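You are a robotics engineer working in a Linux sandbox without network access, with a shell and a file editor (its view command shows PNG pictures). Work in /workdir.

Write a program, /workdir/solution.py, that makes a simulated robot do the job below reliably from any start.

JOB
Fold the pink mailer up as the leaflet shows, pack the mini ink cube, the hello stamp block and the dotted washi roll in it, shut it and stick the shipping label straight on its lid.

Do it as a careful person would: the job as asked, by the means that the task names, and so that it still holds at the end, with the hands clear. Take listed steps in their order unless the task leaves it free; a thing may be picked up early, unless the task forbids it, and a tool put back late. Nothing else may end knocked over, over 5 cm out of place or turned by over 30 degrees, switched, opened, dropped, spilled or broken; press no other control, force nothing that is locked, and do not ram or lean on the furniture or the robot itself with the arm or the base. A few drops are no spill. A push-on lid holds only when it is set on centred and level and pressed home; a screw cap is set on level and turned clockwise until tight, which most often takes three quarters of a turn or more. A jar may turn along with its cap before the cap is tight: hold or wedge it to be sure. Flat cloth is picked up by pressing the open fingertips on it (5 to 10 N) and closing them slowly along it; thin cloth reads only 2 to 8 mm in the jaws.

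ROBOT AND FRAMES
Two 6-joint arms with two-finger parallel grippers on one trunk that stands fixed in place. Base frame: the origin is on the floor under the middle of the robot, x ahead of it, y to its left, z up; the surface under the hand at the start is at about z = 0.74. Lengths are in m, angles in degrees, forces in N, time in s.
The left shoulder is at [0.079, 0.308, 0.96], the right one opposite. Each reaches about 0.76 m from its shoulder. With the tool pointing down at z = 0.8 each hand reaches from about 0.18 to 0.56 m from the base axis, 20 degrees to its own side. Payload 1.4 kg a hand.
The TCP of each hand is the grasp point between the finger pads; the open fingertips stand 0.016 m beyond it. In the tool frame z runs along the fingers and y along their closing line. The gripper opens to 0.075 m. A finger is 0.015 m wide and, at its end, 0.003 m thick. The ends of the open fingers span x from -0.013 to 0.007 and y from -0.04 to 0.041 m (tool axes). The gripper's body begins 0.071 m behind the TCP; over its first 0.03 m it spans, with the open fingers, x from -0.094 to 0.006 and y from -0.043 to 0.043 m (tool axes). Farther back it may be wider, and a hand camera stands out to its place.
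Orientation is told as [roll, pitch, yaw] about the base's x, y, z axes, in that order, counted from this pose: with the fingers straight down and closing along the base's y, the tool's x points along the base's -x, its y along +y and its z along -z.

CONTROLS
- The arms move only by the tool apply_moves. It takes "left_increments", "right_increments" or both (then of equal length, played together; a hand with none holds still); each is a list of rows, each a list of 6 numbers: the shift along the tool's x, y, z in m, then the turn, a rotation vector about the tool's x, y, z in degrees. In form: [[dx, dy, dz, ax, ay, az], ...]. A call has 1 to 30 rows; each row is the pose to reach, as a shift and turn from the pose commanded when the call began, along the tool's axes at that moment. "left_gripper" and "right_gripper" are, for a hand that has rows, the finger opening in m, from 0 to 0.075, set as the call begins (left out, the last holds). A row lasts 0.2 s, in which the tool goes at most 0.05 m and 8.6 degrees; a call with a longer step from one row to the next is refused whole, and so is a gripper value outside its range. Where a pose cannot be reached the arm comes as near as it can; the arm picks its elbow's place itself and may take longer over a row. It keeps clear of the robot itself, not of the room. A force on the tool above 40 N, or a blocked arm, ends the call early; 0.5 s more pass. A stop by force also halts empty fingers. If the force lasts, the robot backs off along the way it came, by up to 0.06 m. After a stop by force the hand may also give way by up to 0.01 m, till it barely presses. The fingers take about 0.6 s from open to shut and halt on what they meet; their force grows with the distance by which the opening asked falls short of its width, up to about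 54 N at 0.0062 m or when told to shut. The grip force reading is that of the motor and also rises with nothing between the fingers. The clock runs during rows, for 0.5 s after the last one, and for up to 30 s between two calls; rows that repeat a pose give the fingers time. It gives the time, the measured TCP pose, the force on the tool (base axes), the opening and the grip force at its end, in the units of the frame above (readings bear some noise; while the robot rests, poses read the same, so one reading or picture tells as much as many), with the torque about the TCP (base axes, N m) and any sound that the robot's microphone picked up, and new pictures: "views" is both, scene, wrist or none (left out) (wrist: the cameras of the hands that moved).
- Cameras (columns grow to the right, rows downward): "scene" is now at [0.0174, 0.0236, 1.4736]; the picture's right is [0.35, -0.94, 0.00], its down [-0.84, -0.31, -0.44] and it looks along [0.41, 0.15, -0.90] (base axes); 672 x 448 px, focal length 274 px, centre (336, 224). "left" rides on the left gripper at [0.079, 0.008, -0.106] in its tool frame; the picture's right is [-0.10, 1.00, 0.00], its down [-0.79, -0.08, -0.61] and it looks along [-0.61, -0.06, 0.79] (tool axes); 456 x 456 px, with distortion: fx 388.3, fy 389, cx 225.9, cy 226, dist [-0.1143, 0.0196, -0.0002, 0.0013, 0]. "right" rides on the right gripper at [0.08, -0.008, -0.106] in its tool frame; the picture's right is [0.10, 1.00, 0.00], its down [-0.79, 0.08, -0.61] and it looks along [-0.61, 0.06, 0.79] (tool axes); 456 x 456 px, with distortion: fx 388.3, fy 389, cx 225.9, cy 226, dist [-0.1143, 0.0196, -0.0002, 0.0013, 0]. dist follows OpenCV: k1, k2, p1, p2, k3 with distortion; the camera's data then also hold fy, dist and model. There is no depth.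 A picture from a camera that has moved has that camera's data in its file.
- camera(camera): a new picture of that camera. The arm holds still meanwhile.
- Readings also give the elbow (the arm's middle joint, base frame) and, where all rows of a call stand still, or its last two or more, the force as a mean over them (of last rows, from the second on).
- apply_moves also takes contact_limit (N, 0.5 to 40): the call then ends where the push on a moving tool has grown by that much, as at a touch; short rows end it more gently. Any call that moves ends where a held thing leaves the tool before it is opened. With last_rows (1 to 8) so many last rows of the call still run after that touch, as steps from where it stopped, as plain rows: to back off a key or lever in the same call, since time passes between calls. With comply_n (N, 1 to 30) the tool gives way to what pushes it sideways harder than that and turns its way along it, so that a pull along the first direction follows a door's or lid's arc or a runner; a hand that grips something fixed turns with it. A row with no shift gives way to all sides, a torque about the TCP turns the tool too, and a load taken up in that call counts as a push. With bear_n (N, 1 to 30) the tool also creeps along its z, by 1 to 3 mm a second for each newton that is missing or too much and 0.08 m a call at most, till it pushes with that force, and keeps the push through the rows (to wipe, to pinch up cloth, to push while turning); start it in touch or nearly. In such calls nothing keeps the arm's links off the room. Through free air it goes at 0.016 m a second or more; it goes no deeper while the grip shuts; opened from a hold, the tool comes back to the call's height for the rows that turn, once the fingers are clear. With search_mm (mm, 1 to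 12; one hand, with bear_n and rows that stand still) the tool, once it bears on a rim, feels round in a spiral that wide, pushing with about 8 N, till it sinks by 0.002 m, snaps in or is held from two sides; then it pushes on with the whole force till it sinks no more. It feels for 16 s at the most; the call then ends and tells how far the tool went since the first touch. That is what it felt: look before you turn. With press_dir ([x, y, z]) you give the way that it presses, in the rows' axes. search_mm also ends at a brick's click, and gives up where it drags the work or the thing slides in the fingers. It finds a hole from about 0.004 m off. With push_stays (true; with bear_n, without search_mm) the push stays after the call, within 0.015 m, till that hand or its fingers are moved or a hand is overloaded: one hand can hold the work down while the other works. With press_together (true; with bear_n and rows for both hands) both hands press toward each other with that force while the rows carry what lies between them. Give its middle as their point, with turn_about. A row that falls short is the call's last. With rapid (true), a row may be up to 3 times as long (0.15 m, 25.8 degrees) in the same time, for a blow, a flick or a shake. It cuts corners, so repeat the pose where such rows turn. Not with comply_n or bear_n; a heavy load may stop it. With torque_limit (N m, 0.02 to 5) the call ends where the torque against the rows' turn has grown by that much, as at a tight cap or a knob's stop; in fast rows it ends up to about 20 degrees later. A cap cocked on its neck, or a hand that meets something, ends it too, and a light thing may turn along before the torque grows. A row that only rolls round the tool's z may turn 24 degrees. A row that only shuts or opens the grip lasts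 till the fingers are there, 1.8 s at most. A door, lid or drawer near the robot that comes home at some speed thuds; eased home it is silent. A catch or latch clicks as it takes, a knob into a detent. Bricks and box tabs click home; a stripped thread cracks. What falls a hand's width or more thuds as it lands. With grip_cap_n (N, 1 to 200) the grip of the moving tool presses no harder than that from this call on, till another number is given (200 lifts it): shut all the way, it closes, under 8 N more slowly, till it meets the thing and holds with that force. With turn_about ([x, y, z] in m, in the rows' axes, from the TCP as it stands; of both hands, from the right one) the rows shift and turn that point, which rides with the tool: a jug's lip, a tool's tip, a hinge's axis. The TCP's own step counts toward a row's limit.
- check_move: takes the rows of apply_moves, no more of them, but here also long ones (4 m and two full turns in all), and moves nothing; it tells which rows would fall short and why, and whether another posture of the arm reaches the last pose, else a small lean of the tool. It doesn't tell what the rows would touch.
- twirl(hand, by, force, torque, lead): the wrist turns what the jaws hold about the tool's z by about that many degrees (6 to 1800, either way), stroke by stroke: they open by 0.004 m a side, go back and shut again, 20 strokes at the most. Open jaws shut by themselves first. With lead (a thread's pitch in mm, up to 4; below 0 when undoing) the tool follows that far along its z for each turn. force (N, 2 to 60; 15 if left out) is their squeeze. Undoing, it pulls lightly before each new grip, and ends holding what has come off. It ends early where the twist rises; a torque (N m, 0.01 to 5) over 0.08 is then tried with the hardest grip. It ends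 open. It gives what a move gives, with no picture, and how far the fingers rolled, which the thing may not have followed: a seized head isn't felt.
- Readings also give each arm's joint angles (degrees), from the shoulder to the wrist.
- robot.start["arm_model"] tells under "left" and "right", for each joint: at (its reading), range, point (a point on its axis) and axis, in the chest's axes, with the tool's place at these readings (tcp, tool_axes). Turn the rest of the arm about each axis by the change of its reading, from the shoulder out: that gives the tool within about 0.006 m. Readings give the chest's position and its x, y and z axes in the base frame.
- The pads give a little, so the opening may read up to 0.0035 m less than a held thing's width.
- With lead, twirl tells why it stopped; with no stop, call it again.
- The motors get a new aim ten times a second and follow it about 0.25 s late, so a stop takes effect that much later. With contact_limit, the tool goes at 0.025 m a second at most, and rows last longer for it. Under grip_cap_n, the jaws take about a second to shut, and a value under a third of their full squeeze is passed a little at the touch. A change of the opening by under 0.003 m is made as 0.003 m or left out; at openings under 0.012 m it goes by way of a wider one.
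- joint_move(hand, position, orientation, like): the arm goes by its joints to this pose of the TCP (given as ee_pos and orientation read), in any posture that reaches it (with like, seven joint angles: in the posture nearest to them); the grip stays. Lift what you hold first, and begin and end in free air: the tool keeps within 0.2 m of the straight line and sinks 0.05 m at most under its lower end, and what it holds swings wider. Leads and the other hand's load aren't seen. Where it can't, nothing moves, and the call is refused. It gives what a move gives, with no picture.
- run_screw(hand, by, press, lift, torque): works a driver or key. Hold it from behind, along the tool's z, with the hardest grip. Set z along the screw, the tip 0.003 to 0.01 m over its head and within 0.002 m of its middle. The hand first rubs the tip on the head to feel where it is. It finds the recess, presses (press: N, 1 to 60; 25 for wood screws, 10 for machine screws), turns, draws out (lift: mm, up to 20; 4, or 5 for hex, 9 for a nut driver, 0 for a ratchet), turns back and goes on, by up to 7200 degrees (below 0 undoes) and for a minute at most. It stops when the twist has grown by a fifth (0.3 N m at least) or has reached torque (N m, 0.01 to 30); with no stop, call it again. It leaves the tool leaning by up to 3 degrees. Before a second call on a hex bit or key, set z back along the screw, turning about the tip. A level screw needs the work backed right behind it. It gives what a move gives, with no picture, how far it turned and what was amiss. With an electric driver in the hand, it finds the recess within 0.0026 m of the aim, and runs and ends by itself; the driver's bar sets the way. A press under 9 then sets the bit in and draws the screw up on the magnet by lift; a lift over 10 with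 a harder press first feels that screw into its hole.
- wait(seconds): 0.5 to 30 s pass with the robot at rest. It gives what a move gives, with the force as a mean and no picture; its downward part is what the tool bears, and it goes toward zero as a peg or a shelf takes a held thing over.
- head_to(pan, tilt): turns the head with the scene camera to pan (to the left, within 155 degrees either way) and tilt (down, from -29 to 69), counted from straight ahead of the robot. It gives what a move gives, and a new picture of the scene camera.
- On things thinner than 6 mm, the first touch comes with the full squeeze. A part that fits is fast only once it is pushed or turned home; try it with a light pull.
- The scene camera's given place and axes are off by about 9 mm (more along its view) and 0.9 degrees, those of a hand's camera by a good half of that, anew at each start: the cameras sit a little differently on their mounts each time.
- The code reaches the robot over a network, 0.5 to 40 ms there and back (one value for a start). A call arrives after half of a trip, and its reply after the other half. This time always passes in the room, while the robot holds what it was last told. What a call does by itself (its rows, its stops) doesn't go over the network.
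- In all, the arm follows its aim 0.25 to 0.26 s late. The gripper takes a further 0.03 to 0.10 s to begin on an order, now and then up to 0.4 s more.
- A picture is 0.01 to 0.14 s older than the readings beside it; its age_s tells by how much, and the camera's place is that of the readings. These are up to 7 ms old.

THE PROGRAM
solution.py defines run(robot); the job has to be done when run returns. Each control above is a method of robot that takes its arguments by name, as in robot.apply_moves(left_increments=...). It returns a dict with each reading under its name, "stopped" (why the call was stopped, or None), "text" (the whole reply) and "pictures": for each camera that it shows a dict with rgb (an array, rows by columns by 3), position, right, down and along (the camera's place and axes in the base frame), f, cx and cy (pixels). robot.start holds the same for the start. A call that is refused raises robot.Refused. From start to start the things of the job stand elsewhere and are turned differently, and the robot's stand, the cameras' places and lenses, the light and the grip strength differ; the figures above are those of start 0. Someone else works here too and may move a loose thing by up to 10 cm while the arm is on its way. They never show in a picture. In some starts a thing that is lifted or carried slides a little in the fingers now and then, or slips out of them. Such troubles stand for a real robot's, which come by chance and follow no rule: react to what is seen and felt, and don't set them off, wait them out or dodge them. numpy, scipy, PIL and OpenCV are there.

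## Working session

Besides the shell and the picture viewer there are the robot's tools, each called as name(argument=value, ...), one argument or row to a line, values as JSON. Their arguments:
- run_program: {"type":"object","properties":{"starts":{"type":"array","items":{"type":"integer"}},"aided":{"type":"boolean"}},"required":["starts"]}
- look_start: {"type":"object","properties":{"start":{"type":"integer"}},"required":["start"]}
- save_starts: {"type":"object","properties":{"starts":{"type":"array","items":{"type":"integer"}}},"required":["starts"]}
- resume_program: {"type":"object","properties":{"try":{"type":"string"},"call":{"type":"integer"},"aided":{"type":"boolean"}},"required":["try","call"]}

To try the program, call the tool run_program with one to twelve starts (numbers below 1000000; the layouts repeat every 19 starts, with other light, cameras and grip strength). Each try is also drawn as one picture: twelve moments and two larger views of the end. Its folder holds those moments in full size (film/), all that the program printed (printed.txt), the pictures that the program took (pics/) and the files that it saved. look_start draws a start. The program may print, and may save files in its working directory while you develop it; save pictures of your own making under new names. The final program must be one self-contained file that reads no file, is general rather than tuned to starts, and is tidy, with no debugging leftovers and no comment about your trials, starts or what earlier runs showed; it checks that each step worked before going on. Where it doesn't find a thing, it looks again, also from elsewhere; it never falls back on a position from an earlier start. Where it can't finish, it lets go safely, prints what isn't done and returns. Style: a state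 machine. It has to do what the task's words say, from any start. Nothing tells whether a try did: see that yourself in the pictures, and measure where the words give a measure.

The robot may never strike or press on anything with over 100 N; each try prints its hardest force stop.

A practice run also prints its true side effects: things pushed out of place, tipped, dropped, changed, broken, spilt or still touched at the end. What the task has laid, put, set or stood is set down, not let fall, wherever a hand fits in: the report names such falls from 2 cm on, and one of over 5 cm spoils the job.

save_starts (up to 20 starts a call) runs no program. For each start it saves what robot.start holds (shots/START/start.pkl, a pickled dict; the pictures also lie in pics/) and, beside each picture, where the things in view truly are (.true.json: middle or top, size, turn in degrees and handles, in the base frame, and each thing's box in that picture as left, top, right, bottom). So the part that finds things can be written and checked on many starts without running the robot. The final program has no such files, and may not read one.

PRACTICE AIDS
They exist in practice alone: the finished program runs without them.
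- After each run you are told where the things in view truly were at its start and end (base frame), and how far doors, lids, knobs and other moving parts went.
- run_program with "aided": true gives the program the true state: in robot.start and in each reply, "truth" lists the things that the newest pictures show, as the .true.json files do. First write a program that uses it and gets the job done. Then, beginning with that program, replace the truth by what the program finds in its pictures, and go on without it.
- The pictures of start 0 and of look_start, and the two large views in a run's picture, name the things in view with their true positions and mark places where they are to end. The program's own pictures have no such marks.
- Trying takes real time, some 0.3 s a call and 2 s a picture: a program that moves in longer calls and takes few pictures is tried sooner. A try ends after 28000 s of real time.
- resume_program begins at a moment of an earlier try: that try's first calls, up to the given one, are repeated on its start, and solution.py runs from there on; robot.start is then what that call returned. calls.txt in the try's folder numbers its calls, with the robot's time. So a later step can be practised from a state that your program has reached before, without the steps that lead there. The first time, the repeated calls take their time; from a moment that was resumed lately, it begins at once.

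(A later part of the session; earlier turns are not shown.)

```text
truly, at the start (base frame, m): pink mailer middle [0.424, -0.052, 0.75], turned 121.0 degrees; mini ink cube middle [0.198, 0.212, 0.758], turned 45.0 degrees; pink mailer inside top [0.42, -0.055, 0.752], turned 121.0 degrees; hello stamp block middle [0.294, 0.18, 0.758], turned -162.0 degrees; dotted washi roll middle [0.42, 0.172, 0.757], turned -10.0 degrees; shipping label middle [0.383, -0.375, 0.824], turned -91.0 degrees; pink mailer lid middle [0.291, -0.132, 0.75], turned to -0.0 degrees (shut 90.0, open 0.0); pink mailer left lid wing middle [0.338, -0.211, 0.75], turned to 0.0 degrees (shut 90.0, open 0.0); pink mailer tuck flap middle [0.229, -0.17, 0.75], turned to -0.0 degrees (shut 90.0, open 0.0); pink mailer back wall middle [0.357, -0.093, 0.75], turned to -0.0 degrees (shut 90.0, open 0.0); pink mailer left back ear middle [0.411, -0.18, 0.75], turned to 0.0 degrees (shut 90.0, open 0.0); pink mailer right lid wing middle [0.244, -0.055, 0.75], turned to 0.0 degrees (shut 90.0, open 0.0); green project mat middle [0.374, -0.06, 0.744], turned -91.0 degrees; pink mailer right back ear middle [0.305, -0.004, 0.75], turned to 0.0 degrees (shut 90.0, open 0.0); pink mailer left outer wall middle [0.48, -0.147, 0.75], turned to 0.0 degrees (shut 90.0, open 0.0); pink mailer right inner wall middle [0.336, 0.092, 0.75], turned to -0.0 degrees (shut 90.0, open 0.0)
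truly, at the end (base frame, m): shipping label middle [0.372, -0.078, 0.803], turned -90.0 degrees; label feeder middle [0.428, -0.376, 0.786], turned -91.0 degrees; pink mailer right wall top middle [0.373, -0.136, 0.804], turned to 90.4 degrees (shut 90.0, open 0.0); pink mailer right outer wall middle [0.373, -0.14, 0.777], turned to 89.5 degrees (shut 90.0, open 0.0); pink mailer right inner wall middle [0.373, -0.132, 0.778], turned to 88.8 degrees (shut 90.0, open 0.0); pink mailer left wall top middle [0.374, 0.024, 0.803], turned to 90.7 degrees (shut 90.0, open 0.0); pink mailer lid middle [0.374, -0.056, 0.801], turned to 91.4 degrees (shut 90.0, open 0.0); pink mailer front wall middle [0.322, -0.055, 0.777], turned to 89.3 degrees (shut 90.0, open 0.0); pink mailer tuck flap middle [0.325, -0.055, 0.776], turned to 88.1 degrees (shut 90.0, open 0.0)
truly, parts that move: pink mailer lid turns from 90 (shut) to 0 (open) degrees: -0 at the start, -8.8 to 91.5 on the way, 91.4 at the end; pink mailer left lid wing turns from 90 (shut) to 0 (open) degrees: 0 at the start, 0 to 159.7 on the way, 94.9 at the end; pink mailer tuck flap turns from 90 (shut) to 0 (open) degrees: -0 at the start, -0 to 112.9 on the way, 88.1 at the end; pink mailer back wall turns from 90 (shut) to 0 (open) degrees: -0 at the start, -0 to 144.7 on the way, 91.2 at the end; pink mailer left back ear turns from 90 (shut) to 0 (open) degrees: 0 at the start, -18.9 to 153.9 on the way, 89.4 at the end; pink mailer right lid wing turns from 90 (shut) to 0 (open) degrees: 0 at the start, 0 to 157 on the way, 93.2 at the end; pink mailer right back ear turns from 90 (shut) to 0 (open) degrees: 0 at the start, -6.2 to 155.9 on the way, 89.5 at the end; pink mailer left outer wall turns from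 90 (shut) to 0 (open) degrees: 0 at the start, 0 to 90.5 on the way, 89.5 at the end
calibrate: a move was cut short (the arm would meet the robot's body)
square_up: the left hand cannot reach [343. -91.   4.]
The mailer is folded, packed, shut and labelled.

start 9516: the program ran to its end; ended at 1082 s after 740 calls; force stops 0; side effects: none; picture: runs/125_start9516/film.png
truly, at the start (base frame, m): pink mailer middle [0.437, 0.053, 0.75], turned 154.0 degrees; mini ink cube middle [0.251, 0.228, 0.758], turned 41.0 degrees; pink mailer inside top [0.435, 0.049, 0.752], turned 154.0 degrees; hello stamp block middle [0.445, 0.405, 0.758], turned 101.0 degrees; dotted washi roll middle [0.523, 0.264, 0.757], turned -74.0 degrees; shipping label middle [0.428, -0.281, 0.824], turned -92.0 degrees; pink mailer right lid wing middle [0.287, -0.047, 0.75], turned to 0.0 degrees (shut 90.0, open 0.0); pink mailer right front ear middle [0.378, 0.167, 0.75], turned to -0.0 degrees (shut 90.0, open 0.0); pink mailer right back ear middle [0.311, 0.029, 0.75], turned to 0.0 degrees (shut 90.0, open 0.0); pink mailer right inner wall middle [0.285, 0.127, 0.75], turned to -0.0 degrees (shut 90.0, open 0.0); pink mailer right wall top middle [0.311, 0.114, 0.75], turned to -0.0 degrees (shut 90.0, open 0.0); pink mailer lid middle [0.369, -0.086, 0.75], turned to -0.0 degrees (shut 90.0, open 0.0); pink mailer right outer wall middle [0.338, 0.101, 0.75], turned to 0.0 degrees (shut 90.0, open 0.0); pink mailer tuck flap middle [0.337, -0.151, 0.75], turned to -0.0 degrees (shut 90.0, open 0.0); pink mailer back wall middle [0.402, -0.017, 0.75], turned to -0.0 degrees (shut 90.0, open 0.0); pink mailer front wall middle [0.471, 0.123, 0.75],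 turned to 0.0 degrees (shut 90.0, open 0.0)
truly, at the end (base frame, m): shipping label middle [0.364, 0.017, 0.803], turned -90.0 degrees; label feeder middle [0.473, -0.283, 0.786], turned -92.0 degrees; pink mailer left wall top middle [0.362, 0.117, 0.803], turned to 92.5 degrees (shut 90.0, open 0.0); pink mailer left outer wall middle [0.362, 0.12, 0.777], turned to 89.5 degrees (shut 90.0, open 0.0); pink mailer left inner wall middle [0.362, 0.113, 0.778], turned to 86.7 degrees (shut 90.0, open 0.0); pink mailer right wall top middle [0.362, -0.044, 0.803], turned to 93.9 degrees (shut 90.0, open 0.0); pink mailer right outer wall middle [0.362, -0.047, 0.777], turned to 89.5 degrees (shut 90.0, open 0.0); pink mailer right inner wall middle [0.362, -0.04, 0.777], turned to 85.3 degrees (shut 90.0, open 0.0); pink mailer right lid wing middle [0.363, -0.034, 0.782], turned to 95.5 degrees (shut 90.0, open 0.0)
truly, parts that move: pink mailer right lid wing turns from 90 (shut) to 0 (open) degrees: 0 at the start, 0 to 160.8 on the way, 95.5 at the end; pink mailer right front ear turns from 90 (shut) to 0 (open) degrees: -0 at the start, -0 to 155.1 on the way, 89.4 at the end; pink mailer right back ear turns from 90 (shut) to 0 (open) degrees: 0 at the start, -9.5 to 155.6 on the way, 89.5 at the end; pink mailer right inner wall turns from 90 (shut) to 0 (open) degrees: -0 at the start, -0 to 110.2 on the way, 85.3 at the end; pink mailer right wall top turns from 90 (shut) to 0 (open) degrees: -0 at the start, -0.1 to 99.2 on the way, 93.9 at the end; pink mailer lid turns from 90 (shut) to 0 (open) degrees: -0 at the start, -8.6 to 91.5 on the way, 91.5 at the end; pink mailer right outer wall turns from 90 (shut) to 0 (open) degrees: 0 at the start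, 0 to 90.5 on the way, 89.5 at the end; pink mailer tuck flap turns from 90 (shut) to 0 (open) degrees: -0 at the start, -0 to 114 on the way, 88 at the end
The mailer is folded, packed, shut and labelled.

start 9517: the program ran to its end; ended at 1091 s after 748 calls; force stops 0; side effects: none; picture: runs/125_start9517/film.png
truly, at the start (base frame, m): pink mailer middle [0.356, 0.047, 0.75], turned -38.0 degrees; mini ink cube middle [0.216, 0.363, 0.758], turned 49.0 degrees; pink mailer inside top [0.359, 0.05, 0.752], turned -38.0 degrees; hello stamp block middle [0.359, 0.422, 0.758], turned 49.0 degrees; dotted washi roll middle [0.475, 0.342, 0.757], turned 177.0 degrees; shipping label middle [0.385, -0.231, 0.824], turned -90.0 degrees; pink mailer front wall middle [0.308, -0.014, 0.75], turned to 0.0 degrees (shut 90.0, open 0.0); pink mailer left front ear middle [0.229, 0.05, 0.75], turned to -0.0 degrees (shut 90.0, open 0.0); pink mailer right front ear middle [0.39, -0.076, 0.75], turned to -0.0 degrees (shut 90.0, open 0.0); pink mailer left outer wall middle [0.27, 0.115, 0.75], turned to 0.0 degrees (shut 90.0, open 0.0); green project mat middle [0.367, 0.084, 0.744], turned -90.0 degrees; pink mailer left wall top middle [0.246, 0.133, 0.75], turned to -0.0 degrees (shut 90.0, open 0.0); pink mailer right outer wall middle [0.443, -0.02, 0.75], turned to 0.0 degrees (shut 90.0, open 0.0); pink mailer left inner wall middle [0.223, 0.151, 0.75], turned to -0.0 degrees (shut 90.0, open 0.0); pink mailer back wall middle [0.404, 0.109, 0.75], turned to -0.0 degrees (shut 90.0, open 0.0); pink mailer left lid wing middle [0.38, 0.226, 0.75], turned to 0.0 degrees (shut 90.0, open 0.0)
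truly, at the end (base frame, m): shipping label middle [0.373, 0.067, 0.803], turned -89.0 degrees; label feeder middle [0.43, -0.231, 0.786], turned -90.0 degrees; pink mailer left wall top middle [0.372, 0.167, 0.804], turned to 87.1 degrees (shut 90.0, open 0.0); pink mailer left inner wall middle [0.372, 0.163, 0.778], turned to 92.1 degrees (shut 90.0, open 0.0); pink mailer lid middle [0.374, 0.087, 0.801], turned to 91.5 degrees (shut 90.0, open 0.0); pink mailer front wall middle [0.322, 0.085, 0.777], turned to 89.3 degrees (shut 90.0, open 0.0); pink mailer tuck flap middle [0.325, 0.085, 0.776], turned to 88.0 degrees (shut 90.0, open 0.0); pink mailer right wall top middle [0.375, 0.006, 0.804], turned to 89.3 degrees (shut 90.0, open 0.0); pink mailer right outer wall middle [0.375, 0.003, 0.777], turned to 89.5 degrees (shut 90.0, open 0.0); pink mailer right inner wall middle [0.375, 0.01, 0.778], turned to 89.9 degrees (shut 90.0, open 0.0); pink mailer back wall middle [0.424, 0.088, 0.777], turned to 91.2 degrees (shut 90.0, open 0.0); green project mat middle [0.367, 0.084, 0.744], turned -90.0 degrees
truly, parts that move: pink mailer front wall turns from 90 (shut) to 0 (open) degrees: 0 at the start, 0 to 91.4 on the way, 89.3 at the end; pink mailer left front ear turns from 90 (shut) to 0 (open) degrees: -0 at the start, -0 to 151.1 on the way, 89.4 at the end; pink mailer right front ear turns from 90 (shut) to 0 (open) degrees: -0 at the start, -0 to 153 on the way, 89.4 at the end; pink mailer left outer wall turns from 90 (shut) to 0 (open) degrees: 0 at the start, 0 to 90.5 on the way, 89.5 at the end; pink mailer left wall top turns from 90 (shut) to 0 (open) degrees: -0 at the start, -0 to 98.2 on the way, 87.1 at the end; pink mailer right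 outer wall turns from 90 (shut) to 0 (open) degrees: 0 at the start, 0 to 90.5 on the way, 89.5 at the end; pink mailer left inner wall turns from 90 (shut) to 0 (open) degrees: -0 at the start, -0 to 110.9 on the way, 92.1 at the end; pink mailer back wall turns from 90 (shut) to 0 (open) degrees: -0 at the start, -0 to 143.2 on the way, 91.2 at the end
pack: the washi roll has been moved
The mailer is folded, packed, shut and labelled.

start 9518: the program ran to its end; ended at 1201 s after 869 calls; force stops 2, the hardest at 40 N; side effects: none; picture: runs/125_start9518/film.png
truly, at the start (base frame, m): pink mailer middle [0.47, 0.014, 0.75], turned -100.0 degrees; mini ink cube middle [0.478, 0.261, 0.758], turned -173.0 degrees; pink mailer inside top [0.474, 0.013, 0.752], turned -100.0 degrees; hello stamp block middle [0.599, 0.241, 0.758], turned -39.0 degrees; dotted washi roll middle [0.341, 0.332, 0.757], turned 127.0 degrees; shipping label middle [0.537, -0.295, 0.824], turned -90.0 degrees; pink mailer left front ear middle [0.413, 0.128, 0.75], turned to -0.0 degrees (shut 90.0, open 0.0); pink mailer right front ear middle [0.376, -0.073, 0.75], turned to -0.0 degrees (shut 90.0, open 0.0); pink mailer left inner wall middle [0.501, 0.18, 0.75], turned to -0.0 degrees (shut 90.0, open 0.0); pink mailer left wall top middle [0.495, 0.151, 0.75], turned to -0.0 degrees (shut 90.0, open 0.0); pink mailer left outer wall middle [0.49, 0.122, 0.75], turned to 0.0 degrees (shut 90.0, open 0.0); pink mailer front wall middle [0.394, 0.028, 0.75], turned to 0.0 degrees (shut 90.0, open 0.0); pink mailer right wall top middle [0.445, -0.124, 0.75], turned to -0.0 degrees (shut 90.0, open 0.0); pink mailer right inner wall middle [0.439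, -0.152, 0.75], turned to -0.0 degrees (shut 90.0, open 0.0); pink mailer right outer wall middle [0.45, -0.094, 0.75], turned to 0.0 degrees (shut 90.0, open 0.0); pink mailer left back ear middle [0.564, 0.1, 0.75], turned to 0.0 degrees (shut 90.0, open 0.0)
truly, at the end (base frame, m): shipping label middle [0.407, -0.014, 0.803], turned -78.0 degrees; label feeder middle [0.583, -0.295, 0.786], turned -90.0 degrees; pink mailer left wall top middle [0.387, 0.085, 0.803], turned to 93.8 degrees (shut 90.0, open 0.0); pink mailer right wall top middle [0.418, -0.072, 0.804], turned to 87.8 degrees (shut 90.0, open 0.0); pink mailer right outer wall middle [0.419, -0.076, 0.777], turned to 89.5 degrees (shut 90.0, open 0.0); pink mailer right inner wall middle [0.418, -0.069, 0.778], turned to 91.4 degrees (shut 90.0, open 0.0); pink mailer right lid wing middle [0.417, -0.063, 0.782], turned to 94.8 degrees (shut 90.0, open 0.0)
truly, parts that move: pink mailer left front ear turns from 90 (shut) to 0 (open) degrees: -0 at the start, -0 to 152.5 on the way, 89.4 at the end; pink mailer right front ear turns from 90 (shut) to 0 (open) degrees: -0 at the start, -0 to 155.4 on the way, 89.6 at the end; pink mailer left inner wall turns from 90 (shut) to 0 (open) degrees: -0 at the start, -0 to 110.4 on the way, 85.4 at the end; pink mailer left wall top turns from 90 (shut) to 0 (open) degrees: -0 at the start, -0 to 98.8 on the way, 93.8 at the end; pink mailer left outer wall turns from 90 (shut) to 0 (open) degrees: 0 at the start, 0 to 90.5 on the way, 89.5 at the end; pink mailer front wall turns from 90 (shut) to 0 (open) degrees: 0 at the start, 0 to 91.3 on the way, 89.4 at the end; pink mailer right wall top turns from 90 (shut) to 0 (open) degrees: -0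 at the start, -0.2 to 98.6 on the way, 87.8 at the end; pink mailer right inner wall turns from 90 (shut) to 0 (open) degrees: -0 at the start, -0 to 110.4 on the way, 91.4 at the end
make_room: a move was cut short (stopped in row 1 (left hand): the force on the tool passed its limit at 40 N (the readings are from after the stop); the commanded pose is now the measured one)
square_up: the right hand cannot reach [378.  64.   9.]
leave_label: the label does not come off the finger
leave_label: the label does not come off the finger
leave_label: the label does not come off the finger
leave_label: the label does not come off the finger
leave_label: the label does not come off the finger
leave_label: the label does not come off the finger
Not done: sticking the label on

start 380003: the program ran to its end; ended at 1154 s after 797 calls; force stops 0; side effects: none; picture: runs/125_start380003/film.png
truly, at the start (base frame, m): pink mailer middle [0.244, 0.058, 0.75], turned -89.0 degrees; mini ink cube middle [0.448, 0.404, 0.758], turned -136.0 degrees; pink mailer inside top [0.248, 0.058, 0.752], turned -89.0 degrees; hello stamp block middle [0.343, 0.413, 0.758], turned -12.0 degrees; dotted washi roll middle [0.476, 0.325, 0.757], turned -48.0 degrees; shipping label middle [0.339, -0.256, 0.824], turned -89.0 degrees; pink mailer back wall middle [0.322, 0.059, 0.75], turned to -0.0 degrees (shut 90.0, open 0.0); green project mat middle [0.319, 0.059, 0.744], turned -89.0 degrees; pink mailer right outer wall middle [0.246, -0.052, 0.75], turned to 0.0 degrees (shut 90.0, open 0.0); pink mailer right back ear middle [0.322, -0.044, 0.75], turned to 0.0 degrees (shut 90.0, open 0.0); pink mailer right wall top middle [0.246, -0.082, 0.75],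 turned to -0.0 degrees (shut 90.0, open 0.0); pink mailer front wall middle [0.167, 0.057, 0.75], turned to 0.0 degrees (shut 90.0, open 0.0); pink mailer right front ear middle [0.169, -0.046, 0.75], turned to -0.0 degrees (shut 90.0, open 0.0); pink mailer lid middle [0.399, 0.06, 0.75], turned to -0.0 degrees (shut 90.0, open 0.0); pink mailer right lid wing middle [0.401, -0.031, 0.75], turned to 0.0 degrees (shut 90.0, open 0.0); pink mailer right inner wall middle [0.247, -0.111, 0.75], turned to -0.0 degrees (shut 90.0, open 0.0)
truly, at the end (base frame, m): shipping label middle [0.366, 0.046, 0.803], turned -90.0 degrees; label feeder middle [0.385, -0.255, 0.786], turned -89.0 degrees; pink mailer left wall top middle [0.363, 0.146, 0.804], turned to 87.4 degrees (shut 90.0, open 0.0); pink mailer left inner wall middle [0.363, 0.142, 0.778], turned to 91.8 degrees (shut 90.0, open 0.0); pink mailer right wall top middle [0.361, -0.015, 0.804], turned to 89.0 degrees (shut 90.0, open 0.0); pink mailer lid middle [0.363, 0.066, 0.801], turned to 91.4 degrees (shut 90.0, open 0.0); pink mailer right outer wall middle [0.361, -0.018, 0.777], turned to 89.5 degrees (shut 90.0, open 0.0); pink mailer front wall middle [0.311, 0.066, 0.777], turned to 89.2 degrees (shut 90.0, open 0.0); pink mailer tuck flap middle [0.314, 0.066, 0.776], turned to 88.1 degrees (shut 90.0, open 0.0); pink mailer right inner wall middle [0.361, -0.011, 0.778], turned to 90.2 degrees (shut 90.0, open 0.0); pink mailer back wall middle [0.413, 0.065, 0.777], turned to 91.2 degrees (shut 90.0, open 0.0)
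truly, parts that move: pink mailer back wall turns from 90 (shut) to 0 (open) degrees: -0 at the start, -0 to 144.2 on the way, 91.2 at the end; pink mailer right outer wall turns from 90 (shut) to 0 (open) degrees: 0 at the start, 0 to 90.5 on the way, 89.5 at the end; pink mailer right back ear turns from 90 (shut) to 0 (open) degrees: 0 at the start, -6.8 to 156.4 on the way, 90 at the end; pink mailer right wall top turns from 90 (shut) to 0 (open) degrees: -0 at the start, -0.3 to 99.2 on the way, 89 at the end; pink mailer front wall turns from 90 (shut) to 0 (open) degrees: 0 at the start, 0 to 91.3 on the way, 89.2 at the end; pink mailer right front ear turns from 90 (shut) to 0 (open) degrees: -0 at the start, -0 to 154.6 on the way, 89.5 at the end; pink mailer lid turns from 90 (shut) to 0 (open) degrees: -0 at the start, -9 to 91.5 on the way, 91.4 at the end; pink mailer right lid wing turns from 90 (shut) to 0 (open) degrees: 0 at the start, 0 to 159.3 on the way, 94.6 at the end
The mailer is folded, packed, shut and labelled.

start 380005: the program ran to its end; ended at 1122 s after 787 calls; force stops 0; side effects: none; picture: runs/125_start380005/film.png
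truly, at the start (base frame, m): pink mailer middle [0.287, -0.03, 0.75], turned -90.0 degrees; mini ink cube middle [0.496, 0.133, 0.758], turned -40.0 degrees; pink mailer inside top [0.291, -0.03, 0.752], turned -90.0 degrees; hello stamp block middle [0.27, 0.34, 0.758], turned 53.0 degrees; dotted washi roll middle [0.303, 0.22, 0.757], turned 138.0 degrees; shipping label middle [0.378, -0.345, 0.824], turned -90.0 degrees; pink mailer right outer wall middle [0.287, -0.14, 0.75], turned to 0.0 degrees (shut 90.0, open 0.0); pink mailer right back ear middle [0.364, -0.133, 0.75], turned to 0.0 degrees (shut 90.0, open 0.0); pink mailer back wall middle [0.365, -0.03, 0.75], turned to -0.0 degrees (shut 90.0, open 0.0); pink mailer right wall top middle [0.287, -0.17, 0.75], turned to -0.0 degrees (shut 90.0, open 0.0); green project mat middle [0.362, -0.03, 0.744], turned -90.0 degrees; pink mailer right inner wall middle [0.287, -0.199, 0.75], turned to -0.0 degrees (shut 90.0, open 0.0); pink mailer right front ear middle [0.211, -0.133, 0.75], turned to -0.0 degrees (shut 90.0, open 0.0); pink mailer right lid wing middle [0.442, -0.121, 0.75], turned to 0.0 degrees (shut 90.0, open 0.0); pink mailer front wall middle [0.209, -0.031, 0.75], turned to 0.0 degrees (shut 90.0, open 0.0); pink mailer lid middle [0.441, -0.03, 0.75], turned to -0.0 degrees (shut 90.0, open 0.0)
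truly, at the end (base frame, m): shipping label middle [0.37, -0.045, 0.803], turned -89.0 degrees; label feeder middle [0.424, -0.345, 0.786], turned -90.0 degrees; pink mailer right wall top middle [0.373, -0.104, 0.803], turned to 94.6 degrees (shut 90.0, open 0.0); pink mailer left wall top middle [0.37, 0.057, 0.804], turned to 86.0 degrees (shut 90.0, open 0.0); pink mailer right outer wall middle [0.373, -0.107, 0.777], turned to 89.5 degrees (shut 90.0, open 0.0); pink mailer left outer wall middle [0.37, 0.06, 0.777], turned to 89.5 degrees (shut 90.0, open 0.0); pink mailer right inner wall middle [0.373, -0.1, 0.777], turned to 84.6 degrees (shut 90.0, open 0.0); pink mailer right lid wing middle [0.373, -0.094, 0.782], turned to 95.2 degrees (shut 90.0, open 0.0); pink mailer left inner wall middle [0.37, 0.053, 0.778], turned to 93.2 degrees (shut 90.0, open 0.0)
truly, parts that move: pink mailer right outer wall turns from 90 (shut) to 0 (open) degrees: 0 at the start, -0.1 to 90.5 on the way, 89.5 at the end; pink mailer right back ear turns from 90 (shut) to 0 (open) degrees: 0 at the start, -7.6 to 157.3 on the way, 89.5 at the end; pink mailer back wall turns from 90 (shut) to 0 (open) degrees: -0 at the start, -0.1 to 145.7 on the way, 91.2 at the end; pink mailer right wall top turns from 90 (shut) to 0 (open) degrees: -0 at the start, -0.2 to 98.6 on the way, 94.6 at the end; pink mailer right inner wall turns from 90 (shut) to 0 (open) degrees: -0 at the start, -0 to 109.9 on the way, 84.6 at the end; pink mailer right front ear turns from 90 (shut) to 0 (open) degrees: -0 at the start, -0 to 155.2 on the way, 89.4 at the end; pink mailer right lid wing turns from 90 (shut) to 0 (open) degrees: 0 at the start, 0 to 160.2 on the way, 95.2 at the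 end; pink mailer front wall turns from 90 (shut) to 0 (open) degrees: 0 at the start, 0 to 91.3 on the way, 89.3 at the end
The mailer is folded, packed, shut and labelled.

start 380009: the program ran to its end; ended at 1094 s after 755 calls; force stops 0; side effects: none; picture: runs/125_start380009/film.png
truly, at the start (base frame, m): pink mailer middle [0.394, 0.002, 0.75], turned -89.0 degrees; mini ink cube middle [0.301, 0.192, 0.758], turned -7.0 degrees; pink mailer inside top [0.398, 0.002, 0.752], turned -89.0 degrees; hello stamp block middle [0.609, 0.216, 0.758], turned 114.0 degrees; dotted washi roll middle [0.438, 0.296, 0.757], turned -146.0 degrees; shipping label middle [0.489, -0.312, 0.824], turned -89.0 degrees; pink mailer right front ear middle [0.319, -0.101, 0.75], turned to -0.0 degrees (shut 90.0, open 0.0); pink mailer right outer wall middle [0.396, -0.108, 0.75], turned to 0.0 degrees (shut 90.0, open 0.0); pink mailer right wall top middle [0.396, -0.138, 0.75], turned to -0.0 degrees (shut 90.0, open 0.0); pink mailer right inner wall middle [0.397, -0.167, 0.75], turned to -0.0 degrees (shut 90.0, open 0.0); pink mailer front wall middle [0.317, 0.001, 0.75], turned to 0.0 degrees (shut 90.0, open 0.0); pink mailer right back ear middle [0.472, -0.099, 0.75], turned to 0.0 degrees (shut 90.0, open 0.0); pink mailer back wall middle [0.473, 0.003, 0.75], turned to -0.0 degrees (shut 90.0, open 0.0); green project mat middle [0.469, 0.003, 0.744], turned -89.0 degrees; pink mailer left front ear middle [0.316, 0.103, 0.75], turned to -0.0 degrees (shut 90.0, open 0.0); pink mailer left outer wall middle [0.393, 0.112, 0.75], turned to 0.0 degrees (shut 90.0, open 0.0)
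truly, at the end (base frame, m): shipping label middle [0.351, -0.013, 0.803], turned -91.0 degrees; label feeder middle [0.535, -0.311, 0.786], turned -89.0 degrees; pink mailer left wall top middle [0.357, 0.088, 0.803], turned to 93.4 degrees (shut 90.0, open 0.0); pink mailer left outer wall middle [0.357, 0.091, 0.777], turned to 89.5 degrees (shut 90.0, open 0.0); pink mailer left inner wall middle [0.357, 0.084, 0.777], turned to 85.9 degrees (shut 90.0, open 0.0); pink mailer right wall top middle [0.354, -0.073, 0.804], turned to 87.7 degrees (shut 90.0, open 0.0); pink mailer right outer wall middle [0.354, -0.076, 0.777], turned to 89.5 degrees (shut 90.0, open 0.0); pink mailer right inner wall middle [0.354, -0.069, 0.778], turned to 91.5 degrees (shut 90.0, open 0.0)
truly, parts that move: pink mailer right front ear turns from 90 (shut) to 0 (open) degrees: -0 at the start, -0 to 154.1 on the way, 89.4 at the end; pink mailer right outer wall turns from 90 (shut) to 0 (open) degrees: 0 at the start, 0 to 90.5 on the way, 89.5 at the end; pink mailer right wall top turns from 90 (shut) to 0 (open) degrees: -0 at the start, -0.2 to 98.9 on the way, 87.7 at the end; pink mailer right inner wall turns from 90 (shut) to 0 (open) degrees: -0 at the start, -0 to 110.4 on the way, 91.5 at the end; pink mailer front wall turns from 90 (shut) to 0 (open) degrees: 0 at the start, 0 to 91.4 on the way, 89.3 at the end; pink mailer right back ear turns from 90 (shut) to 0 (open) degrees: 0 at the start, -12.9 to 154 on the way, 90.1 at the end; pink mailer back wall turns from 90 (shut) to 0 (open) degrees: -0 at the start, -0 to 142.3 on the way, 91.2 at the end; pink mailer left front ear turns from 90 (shut) to 0 (open) degrees: -0 at the start, -0 to 148.6 on the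 way, 89.4 at the end
The mailer is folded, packed, shut and labelled.

start 380010: the program ran to its end; ended at 948 s after 665 calls; force stops 0; side effects: none; picture: runs/125_start380010/film.png
truly, at the start (base frame, m): pink mailer middle [0.254, -0.219, 0.75], turned -132.0 degrees; mini ink cube middle [0.367, 0.056, 0.758], turned -145.0 degrees; pink mailer inside top [0.257, -0.221, 0.752], turned -132.0 degrees; hello stamp block middle [0.507, -0.019, 0.758], turned 69.0 degrees; dotted washi roll middle [0.536, -0.205, 0.757], turned -79.0 degrees; shipping label middle [0.038, -0.501, 0.824], turned -135.0 degrees; pink mailer right lid wing middle [0.309, -0.39, 0.75], turned to 0.0 degrees (shut 90.0, open 0.0); pink mailer left front ear middle [0.265, -0.091, 0.75], turned to -0.0 degrees (shut 90.0, open 0.0); mailer leaflet middle [0.481, -0.501, 0.873], turned -135.0 degrees; pink mailer left wall top middle [0.347, -0.114, 0.75], turned to -0.0 degrees (shut 90.0, open 0.0); pink mailer left inner wall middle [0.366, -0.093, 0.75], turned to -0.0 degrees (shut 90.0, open 0.0); pink mailer left outer wall middle [0.327, -0.136, 0.75], turned to 0.0 degrees (shut 90.0, open 0.0); pink mailer right back ear middle [0.243, -0.346, 0.75], turned to 0.0 degrees (shut 90.0, open 0.0); pink mailer tuck flap middle [0.424, -0.37, 0.75], turned to -0.0 degrees (shut 90.0, open 0.0); pink mailer lid middle [0.37, -0.321, 0.75], turned to -0.0 degrees (shut 90.0, open 0.0); pink mailer front wall middle [0.196, -0.167, 0.75], turned to 0.0 degrees (shut 90.0, open 0.0)
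truly, at the end (base frame, m): pink mailer middle [0.353, 0.046, 0.75], turned -95.0 degrees; mini ink cube middle [0.336, 0.074, 0.761], turned -5.0 degrees; pink mailer inside top [0.357, 0.045, 0.752], turned -95.0 degrees; hello stamp block middle [0.375, -0.128, 0.758], turned -41.0 degrees; dotted washi roll middle [0.378, 0.045, 0.76], turned -106.0 degrees; shipping label middle [0.038, -0.501, 0.824], turned -135.0 degrees; pink mailer left lid wing middle [0.413, 0.132, 0.854], turned to 0.0 degrees (shut 90.0, open 0.0); pink mailer left wall top middle [0.359, 0.126, 0.803], turned to 94.4 degrees (shut 90.0, open 0.0); pink mailer left outer wall middle [0.36, 0.129, 0.777], turned to 89.5 degrees (shut 90.0, open 0.0); mailer leaflet middle [0.481, -0.502, 0.873], turned -135.0 degrees; pink mailer left inner wall middle [0.359, 0.122, 0.777], turned to 84.8 degrees (shut 90.0, open 0.0); pink mailer tuck flap middle [0.407, 0.041, 0.926], turned to 0.6 degrees (shut 90.0, open 0.0); label feeder middle [0.07, -0.534, 0.786], turned -135.0 degrees; green project mat middle [0.252, -0.27, 0.744], turned -135.0 degrees; pink mailer lid middle [0.406, 0.041, 0.853], turned to -0.6 degrees (shut 90.0, open 0.0); pink mailer front wall middle [0.301, 0.05, 0.777], turned to 89.4 degrees (shut 90.0, open 0.0)
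truly, parts that move: pink mailer right lid wing turns from 90 (shut) to 0 (open) degrees: 0 at the start, 0 to 1.3 on the way, 1.2 at the end; pink mailer left front ear turns from 90 (shut) to 0 (open) degrees: -0 at the start, -0 to 156.9 on the way, 89.4 at the end; pink mailer left wall top turns from 90 (shut) to 0 (open) degrees: -0 at the start, -0.2 to 99.3 on the way, 94.4 at the end; pink mailer left inner wall turns from 90 (shut) to 0 (open) degrees: -0 at the start, -0 to 110.1 on the way, 84.8 at the end; pink mailer left outer wall turns from 90 (shut) to 0 (open) degrees: 0 at the start, 0 to 90.5 on the way, 89.5 at the end; pink mailer right back ear turns from 90 (shut) to 0 (open) degrees: 0 at the start, -23.7 to 151.9 on the way, 89.4 at the end; pink mailer tuck flap turns from 90 (shut) to 0 (open) degrees: -0 at the start, -0 to 1.8 on the way, 0.6 at the end; pink mailer lid turns from 90 (shut) to 0 (open) degrees: -0 at the start, -1.4 to 11.4 on the way, -0.6 at the end
pack: the mailer does not look as expected
pack: the mailer does not look as expected
pack: the mailer does not look as expected
pack: the mailer does not look as expected
pack: the mailer does not look as expected
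pack: the mailer does not look as expected
Not done: packing it, shutting it, sticking the label on

start 380015: the program ran to its end; ended at 1228 s after 830 calls; force stops 0; side effects: none; picture: runs/125_start380015/film.png
truly, at the start (base frame, m): pink mailer middle [0.424, -0.052, 0.75], turned 121.0 degrees; mini ink cube middle [0.198, 0.212, 0.758], turned 45.0 degrees; pink mailer inside top [0.42, -0.055, 0.752], turned 121.0 degrees; hello stamp block middle [0.294, 0.18, 0.758], turned -162.0 degrees; dotted washi roll middle [0.42, 0.172, 0.757], turned -10.0 degrees; shipping label middle [0.383, -0.375, 0.824], turned -91.0 degrees; pink mailer right inner wall middle [0.336, 0.092, 0.75], turned to -0.0 degrees (shut 90.0, open 0.0); pink mailer right wall top middle [0.351, 0.067, 0.75], turned to -0.0 degrees (shut 90.0, open 0.0); pink mailer right outer wall middle [0.367, 0.042, 0.75], turned to 0.0 degrees (shut 90.0, open 0.0); pink mailer right back ear middle [0.305, -0.004, 0.75], turned to 0.0 degrees (shut 90.0, open 0.0); pink mailer right front ear middle [0.436, 0.075, 0.75], turned to -0.0 degrees (shut 90.0, open 0.0); pink mailer lid middle [0.291, -0.132, 0.75], turned to -0.0 degrees (shut 90.0, open 0.0); pink mailer right lid wing middle [0.244, -0.055, 0.75], turned to 0.0 degrees (shut 90.0, open 0.0); pink mailer tuck flap middle [0.229, -0.17, 0.75], turned to -0.0 degrees (shut 90.0, open 0.0); pink mailer back wall middle [0.357, -0.093, 0.75], turned to -0.0 degrees (shut 90.0, open 0.0); green project mat middle [0.374, -0.06, 0.744], turned -91.0 degrees
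truly, at the end (base frame, m): shipping label middle [0.371, -0.084, 0.803], turned -90.0 degrees; label feeder middle [0.428, -0.376, 0.786], turned -91.0 degrees; pink mailer right wall top middle [0.368, -0.142, 0.804], turned to 86.5 degrees (shut 90.0, open 0.0); pink mailer right outer wall middle [0.368, -0.145, 0.777], turned to 89.5 degrees (shut 90.0, open 0.0); pink mailer right inner wall middle [0.368, -0.138, 0.778], turned to 92.7 degrees (shut 90.0, open 0.0); pink mailer left wall top middle [0.371, 0.019, 0.804], turned to 88.2 degrees (shut 90.0, open 0.0); pink mailer lid middle [0.37, -0.062, 0.801], turned to 91.4 degrees (shut 90.0, open 0.0); pink mailer front wall middle [0.318, -0.061, 0.777], turned to 89.2 degrees (shut 90.0, open 0.0); pink mailer tuck flap middle [0.321, -0.061, 0.776], turned to 88.1 degrees (shut 90.0, open 0.0)
truly, parts that move: pink mailer right inner wall turns from 90 (shut) to 0 (open) degrees: -0 at the start, -0 to 109.6 on the way, 92.7 at the end; pink mailer right wall top turns from 90 (shut) to 0 (open) degrees: -0 at the start, -0.2 to 98.6 on the way, 86.5 at the end; pink mailer right outer wall turns from 90 (shut) to 0 (open) degrees: 0 at the start, 0 to 90.5 on the way, 89.5 at the end; pink mailer right back ear turns from 90 (shut) to 0 (open) degrees: 0 at the start, -6.2 to 153.7 on the way, 89.5 at the end; pink mailer right front ear turns from 90 (shut) to 0 (open) degrees: -0 at the start, -0 to 154.5 on the way, 89.4 at the end; pink mailer lid turns from 90 (shut) to 0 (open) degrees: -0 at the start, -9.6 to 91.5 on the way, 91.4 at the end; pink mailer right lid wing turns from 90 (shut) to 0 (open) degrees: 0 at the start, 0 to 157.3 on the way, 93.5 at the end; pink mailer tuck flap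 turns from 90 (shut) to 0 (open) degrees: -0 at the start, -0 to 113.9 on the way, 88.1 at the end
calibrate: a move was cut short (the arm would meet the robot's body)
The mailer is folded, packed, shut and labelled.
```

View /workdir/runs/125_start9518/film.png

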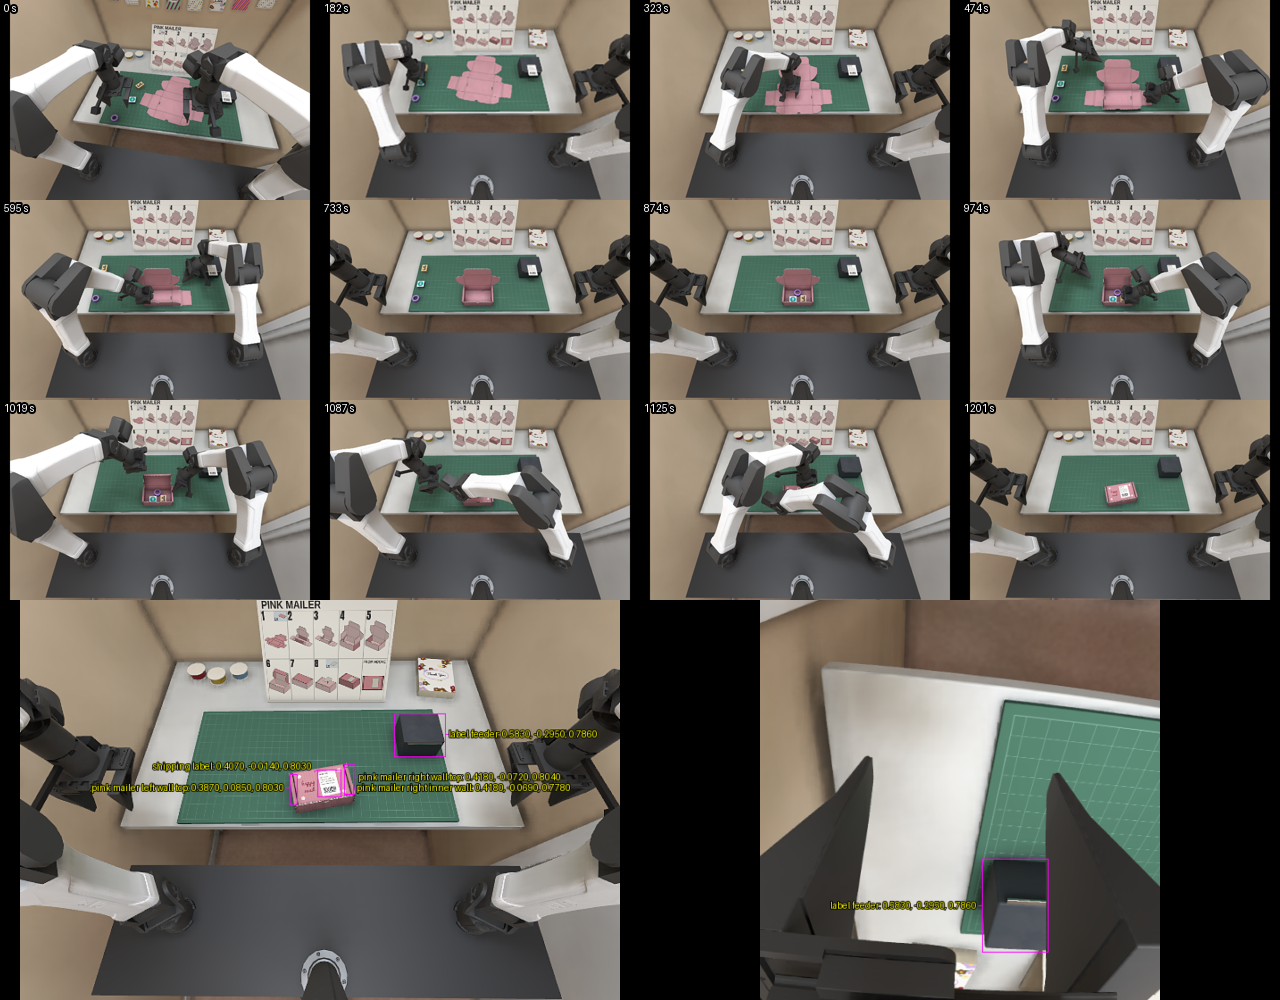

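View /workdir/runs/125_start380010/film.png

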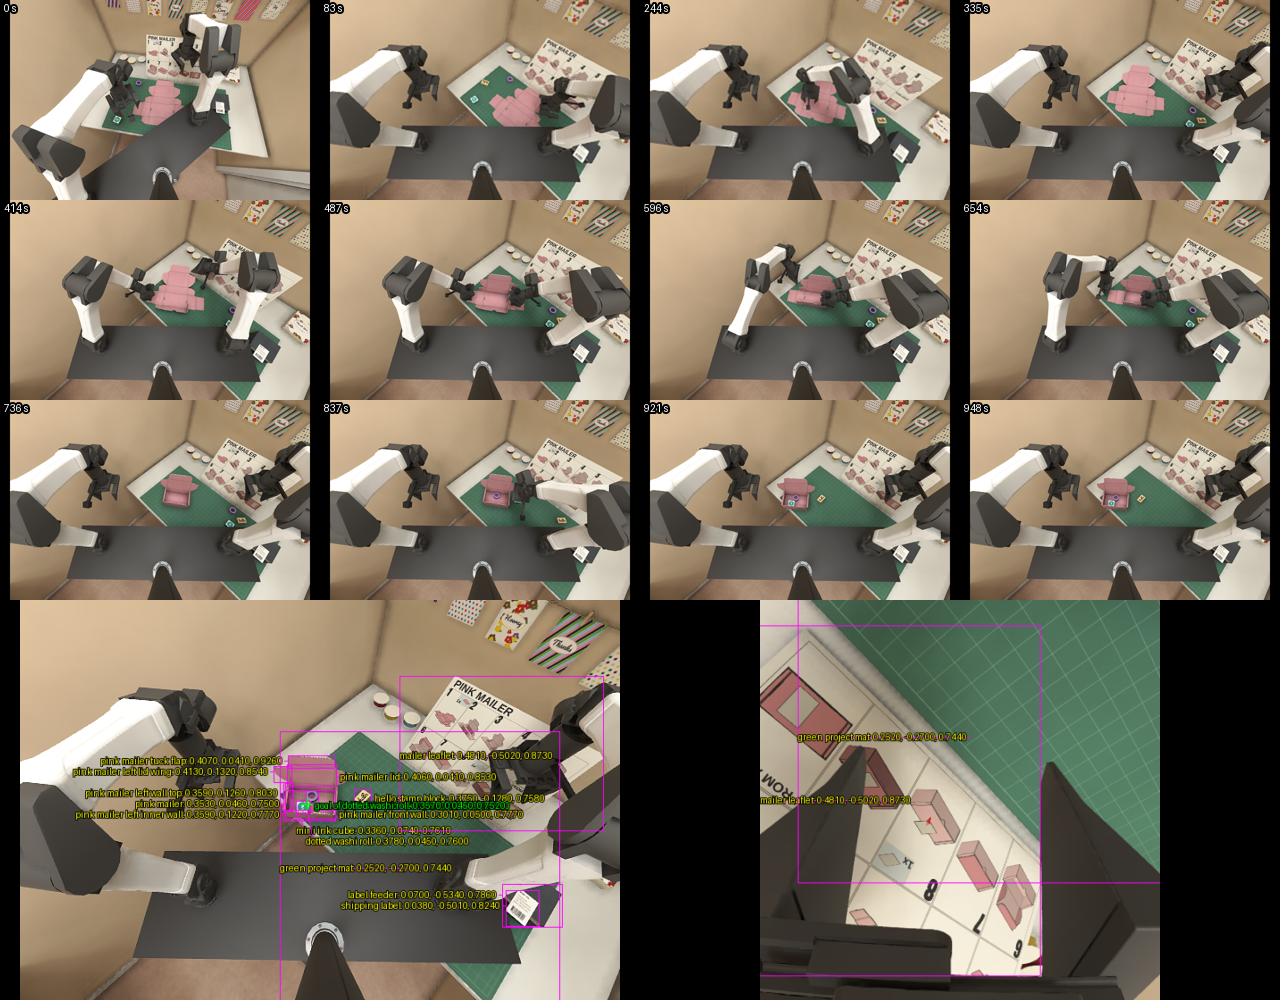

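```bash
cd /workdir && ls runs | tail -14 && cat runs/125_start380010/printed.txt && ls runs/125_start380010/pics | tail -40 && tail -40 runs/125_start380010/calls.txt | cut -c1-160
```

```text
124_start252
124_start257
125_start380003
125_start380005
125_start380009
125_start380010
125_start380015
125_start9512
125_start9513
125_start9514
125_start9515
125_start9516
125_start9517
125_start9518
pack: the mailer does not look as expected
pack: the mailer does not look as expected
pack: the mailer does not look as expected
pack: the mailer does not look as expected
pack: the mailer does not look as expected
pack: the mailer does not look as expected
Not done: packing it, shutting it, sticking the label on
535_right.json
535_right.png
546_right.json
546_right.png
547_scene.json
547_scene.png
564_scene.json
564_scene.png
566_right.json
566_right.png
585_right.json
585_right.png
589_scene.json
589_scene.png
591_right.json
591_right.png
602_right.json
602_right.png
603_scene.json
603_scene.png
620_scene.json
620_scene.png
622_right.json
622_right.png
633_right.json
633_right.png
634_scene.json
634_scene.png
651_scene.json
651_scene.png
658_scene.json
658_scene.png
665_scene.json
665_scene.png
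672_scene.json
672_scene.png
679_scene.json
679_scene.png
686_scene.json
686_scene.png
626 913.1 s apply_moves
627 913.9 s joint_move
628 915.0 s apply_moves
629 915.1 s camera
630 916.7 s apply_moves
631 917.5 s apply_moves
632 918.3 s joint_move
633 919.4 s apply_moves
634 920.2 s joint_move
635 921.3 s apply_moves
636 921.4 s camera
637 923.0 s apply_moves
638 923.8 s apply_moves
639 924.6 s joint_move
640 925.7 s apply_moves
641 926.5 s joint_move
642 927.6 s apply_moves
643 927.7 s camera
644 929.3 s apply_moves
645 930.0 s apply_moves
646 930.8 s joint_move
647 932.0 s apply_moves
648 932.8 s joint_move
649 933.9 s apply_moves
650 933.9 s camera
651 935.6 s apply_moves
652 936.3 s apply_moves
653 937.1 s joint_move
654 938.3 s apply_moves
655 939.0 s joint_move
656 940.2 s apply_moves
657 940.2 s camera
658 942.0 s apply_moves
659 942.7 s apply_moves
660 943.5 s apply_moves
661 944.2 s apply_moves
662 945.0 s joint_move
663 946.1 s apply_moves
664 946.9 s joint_move
665 948.1 s apply_moves
```

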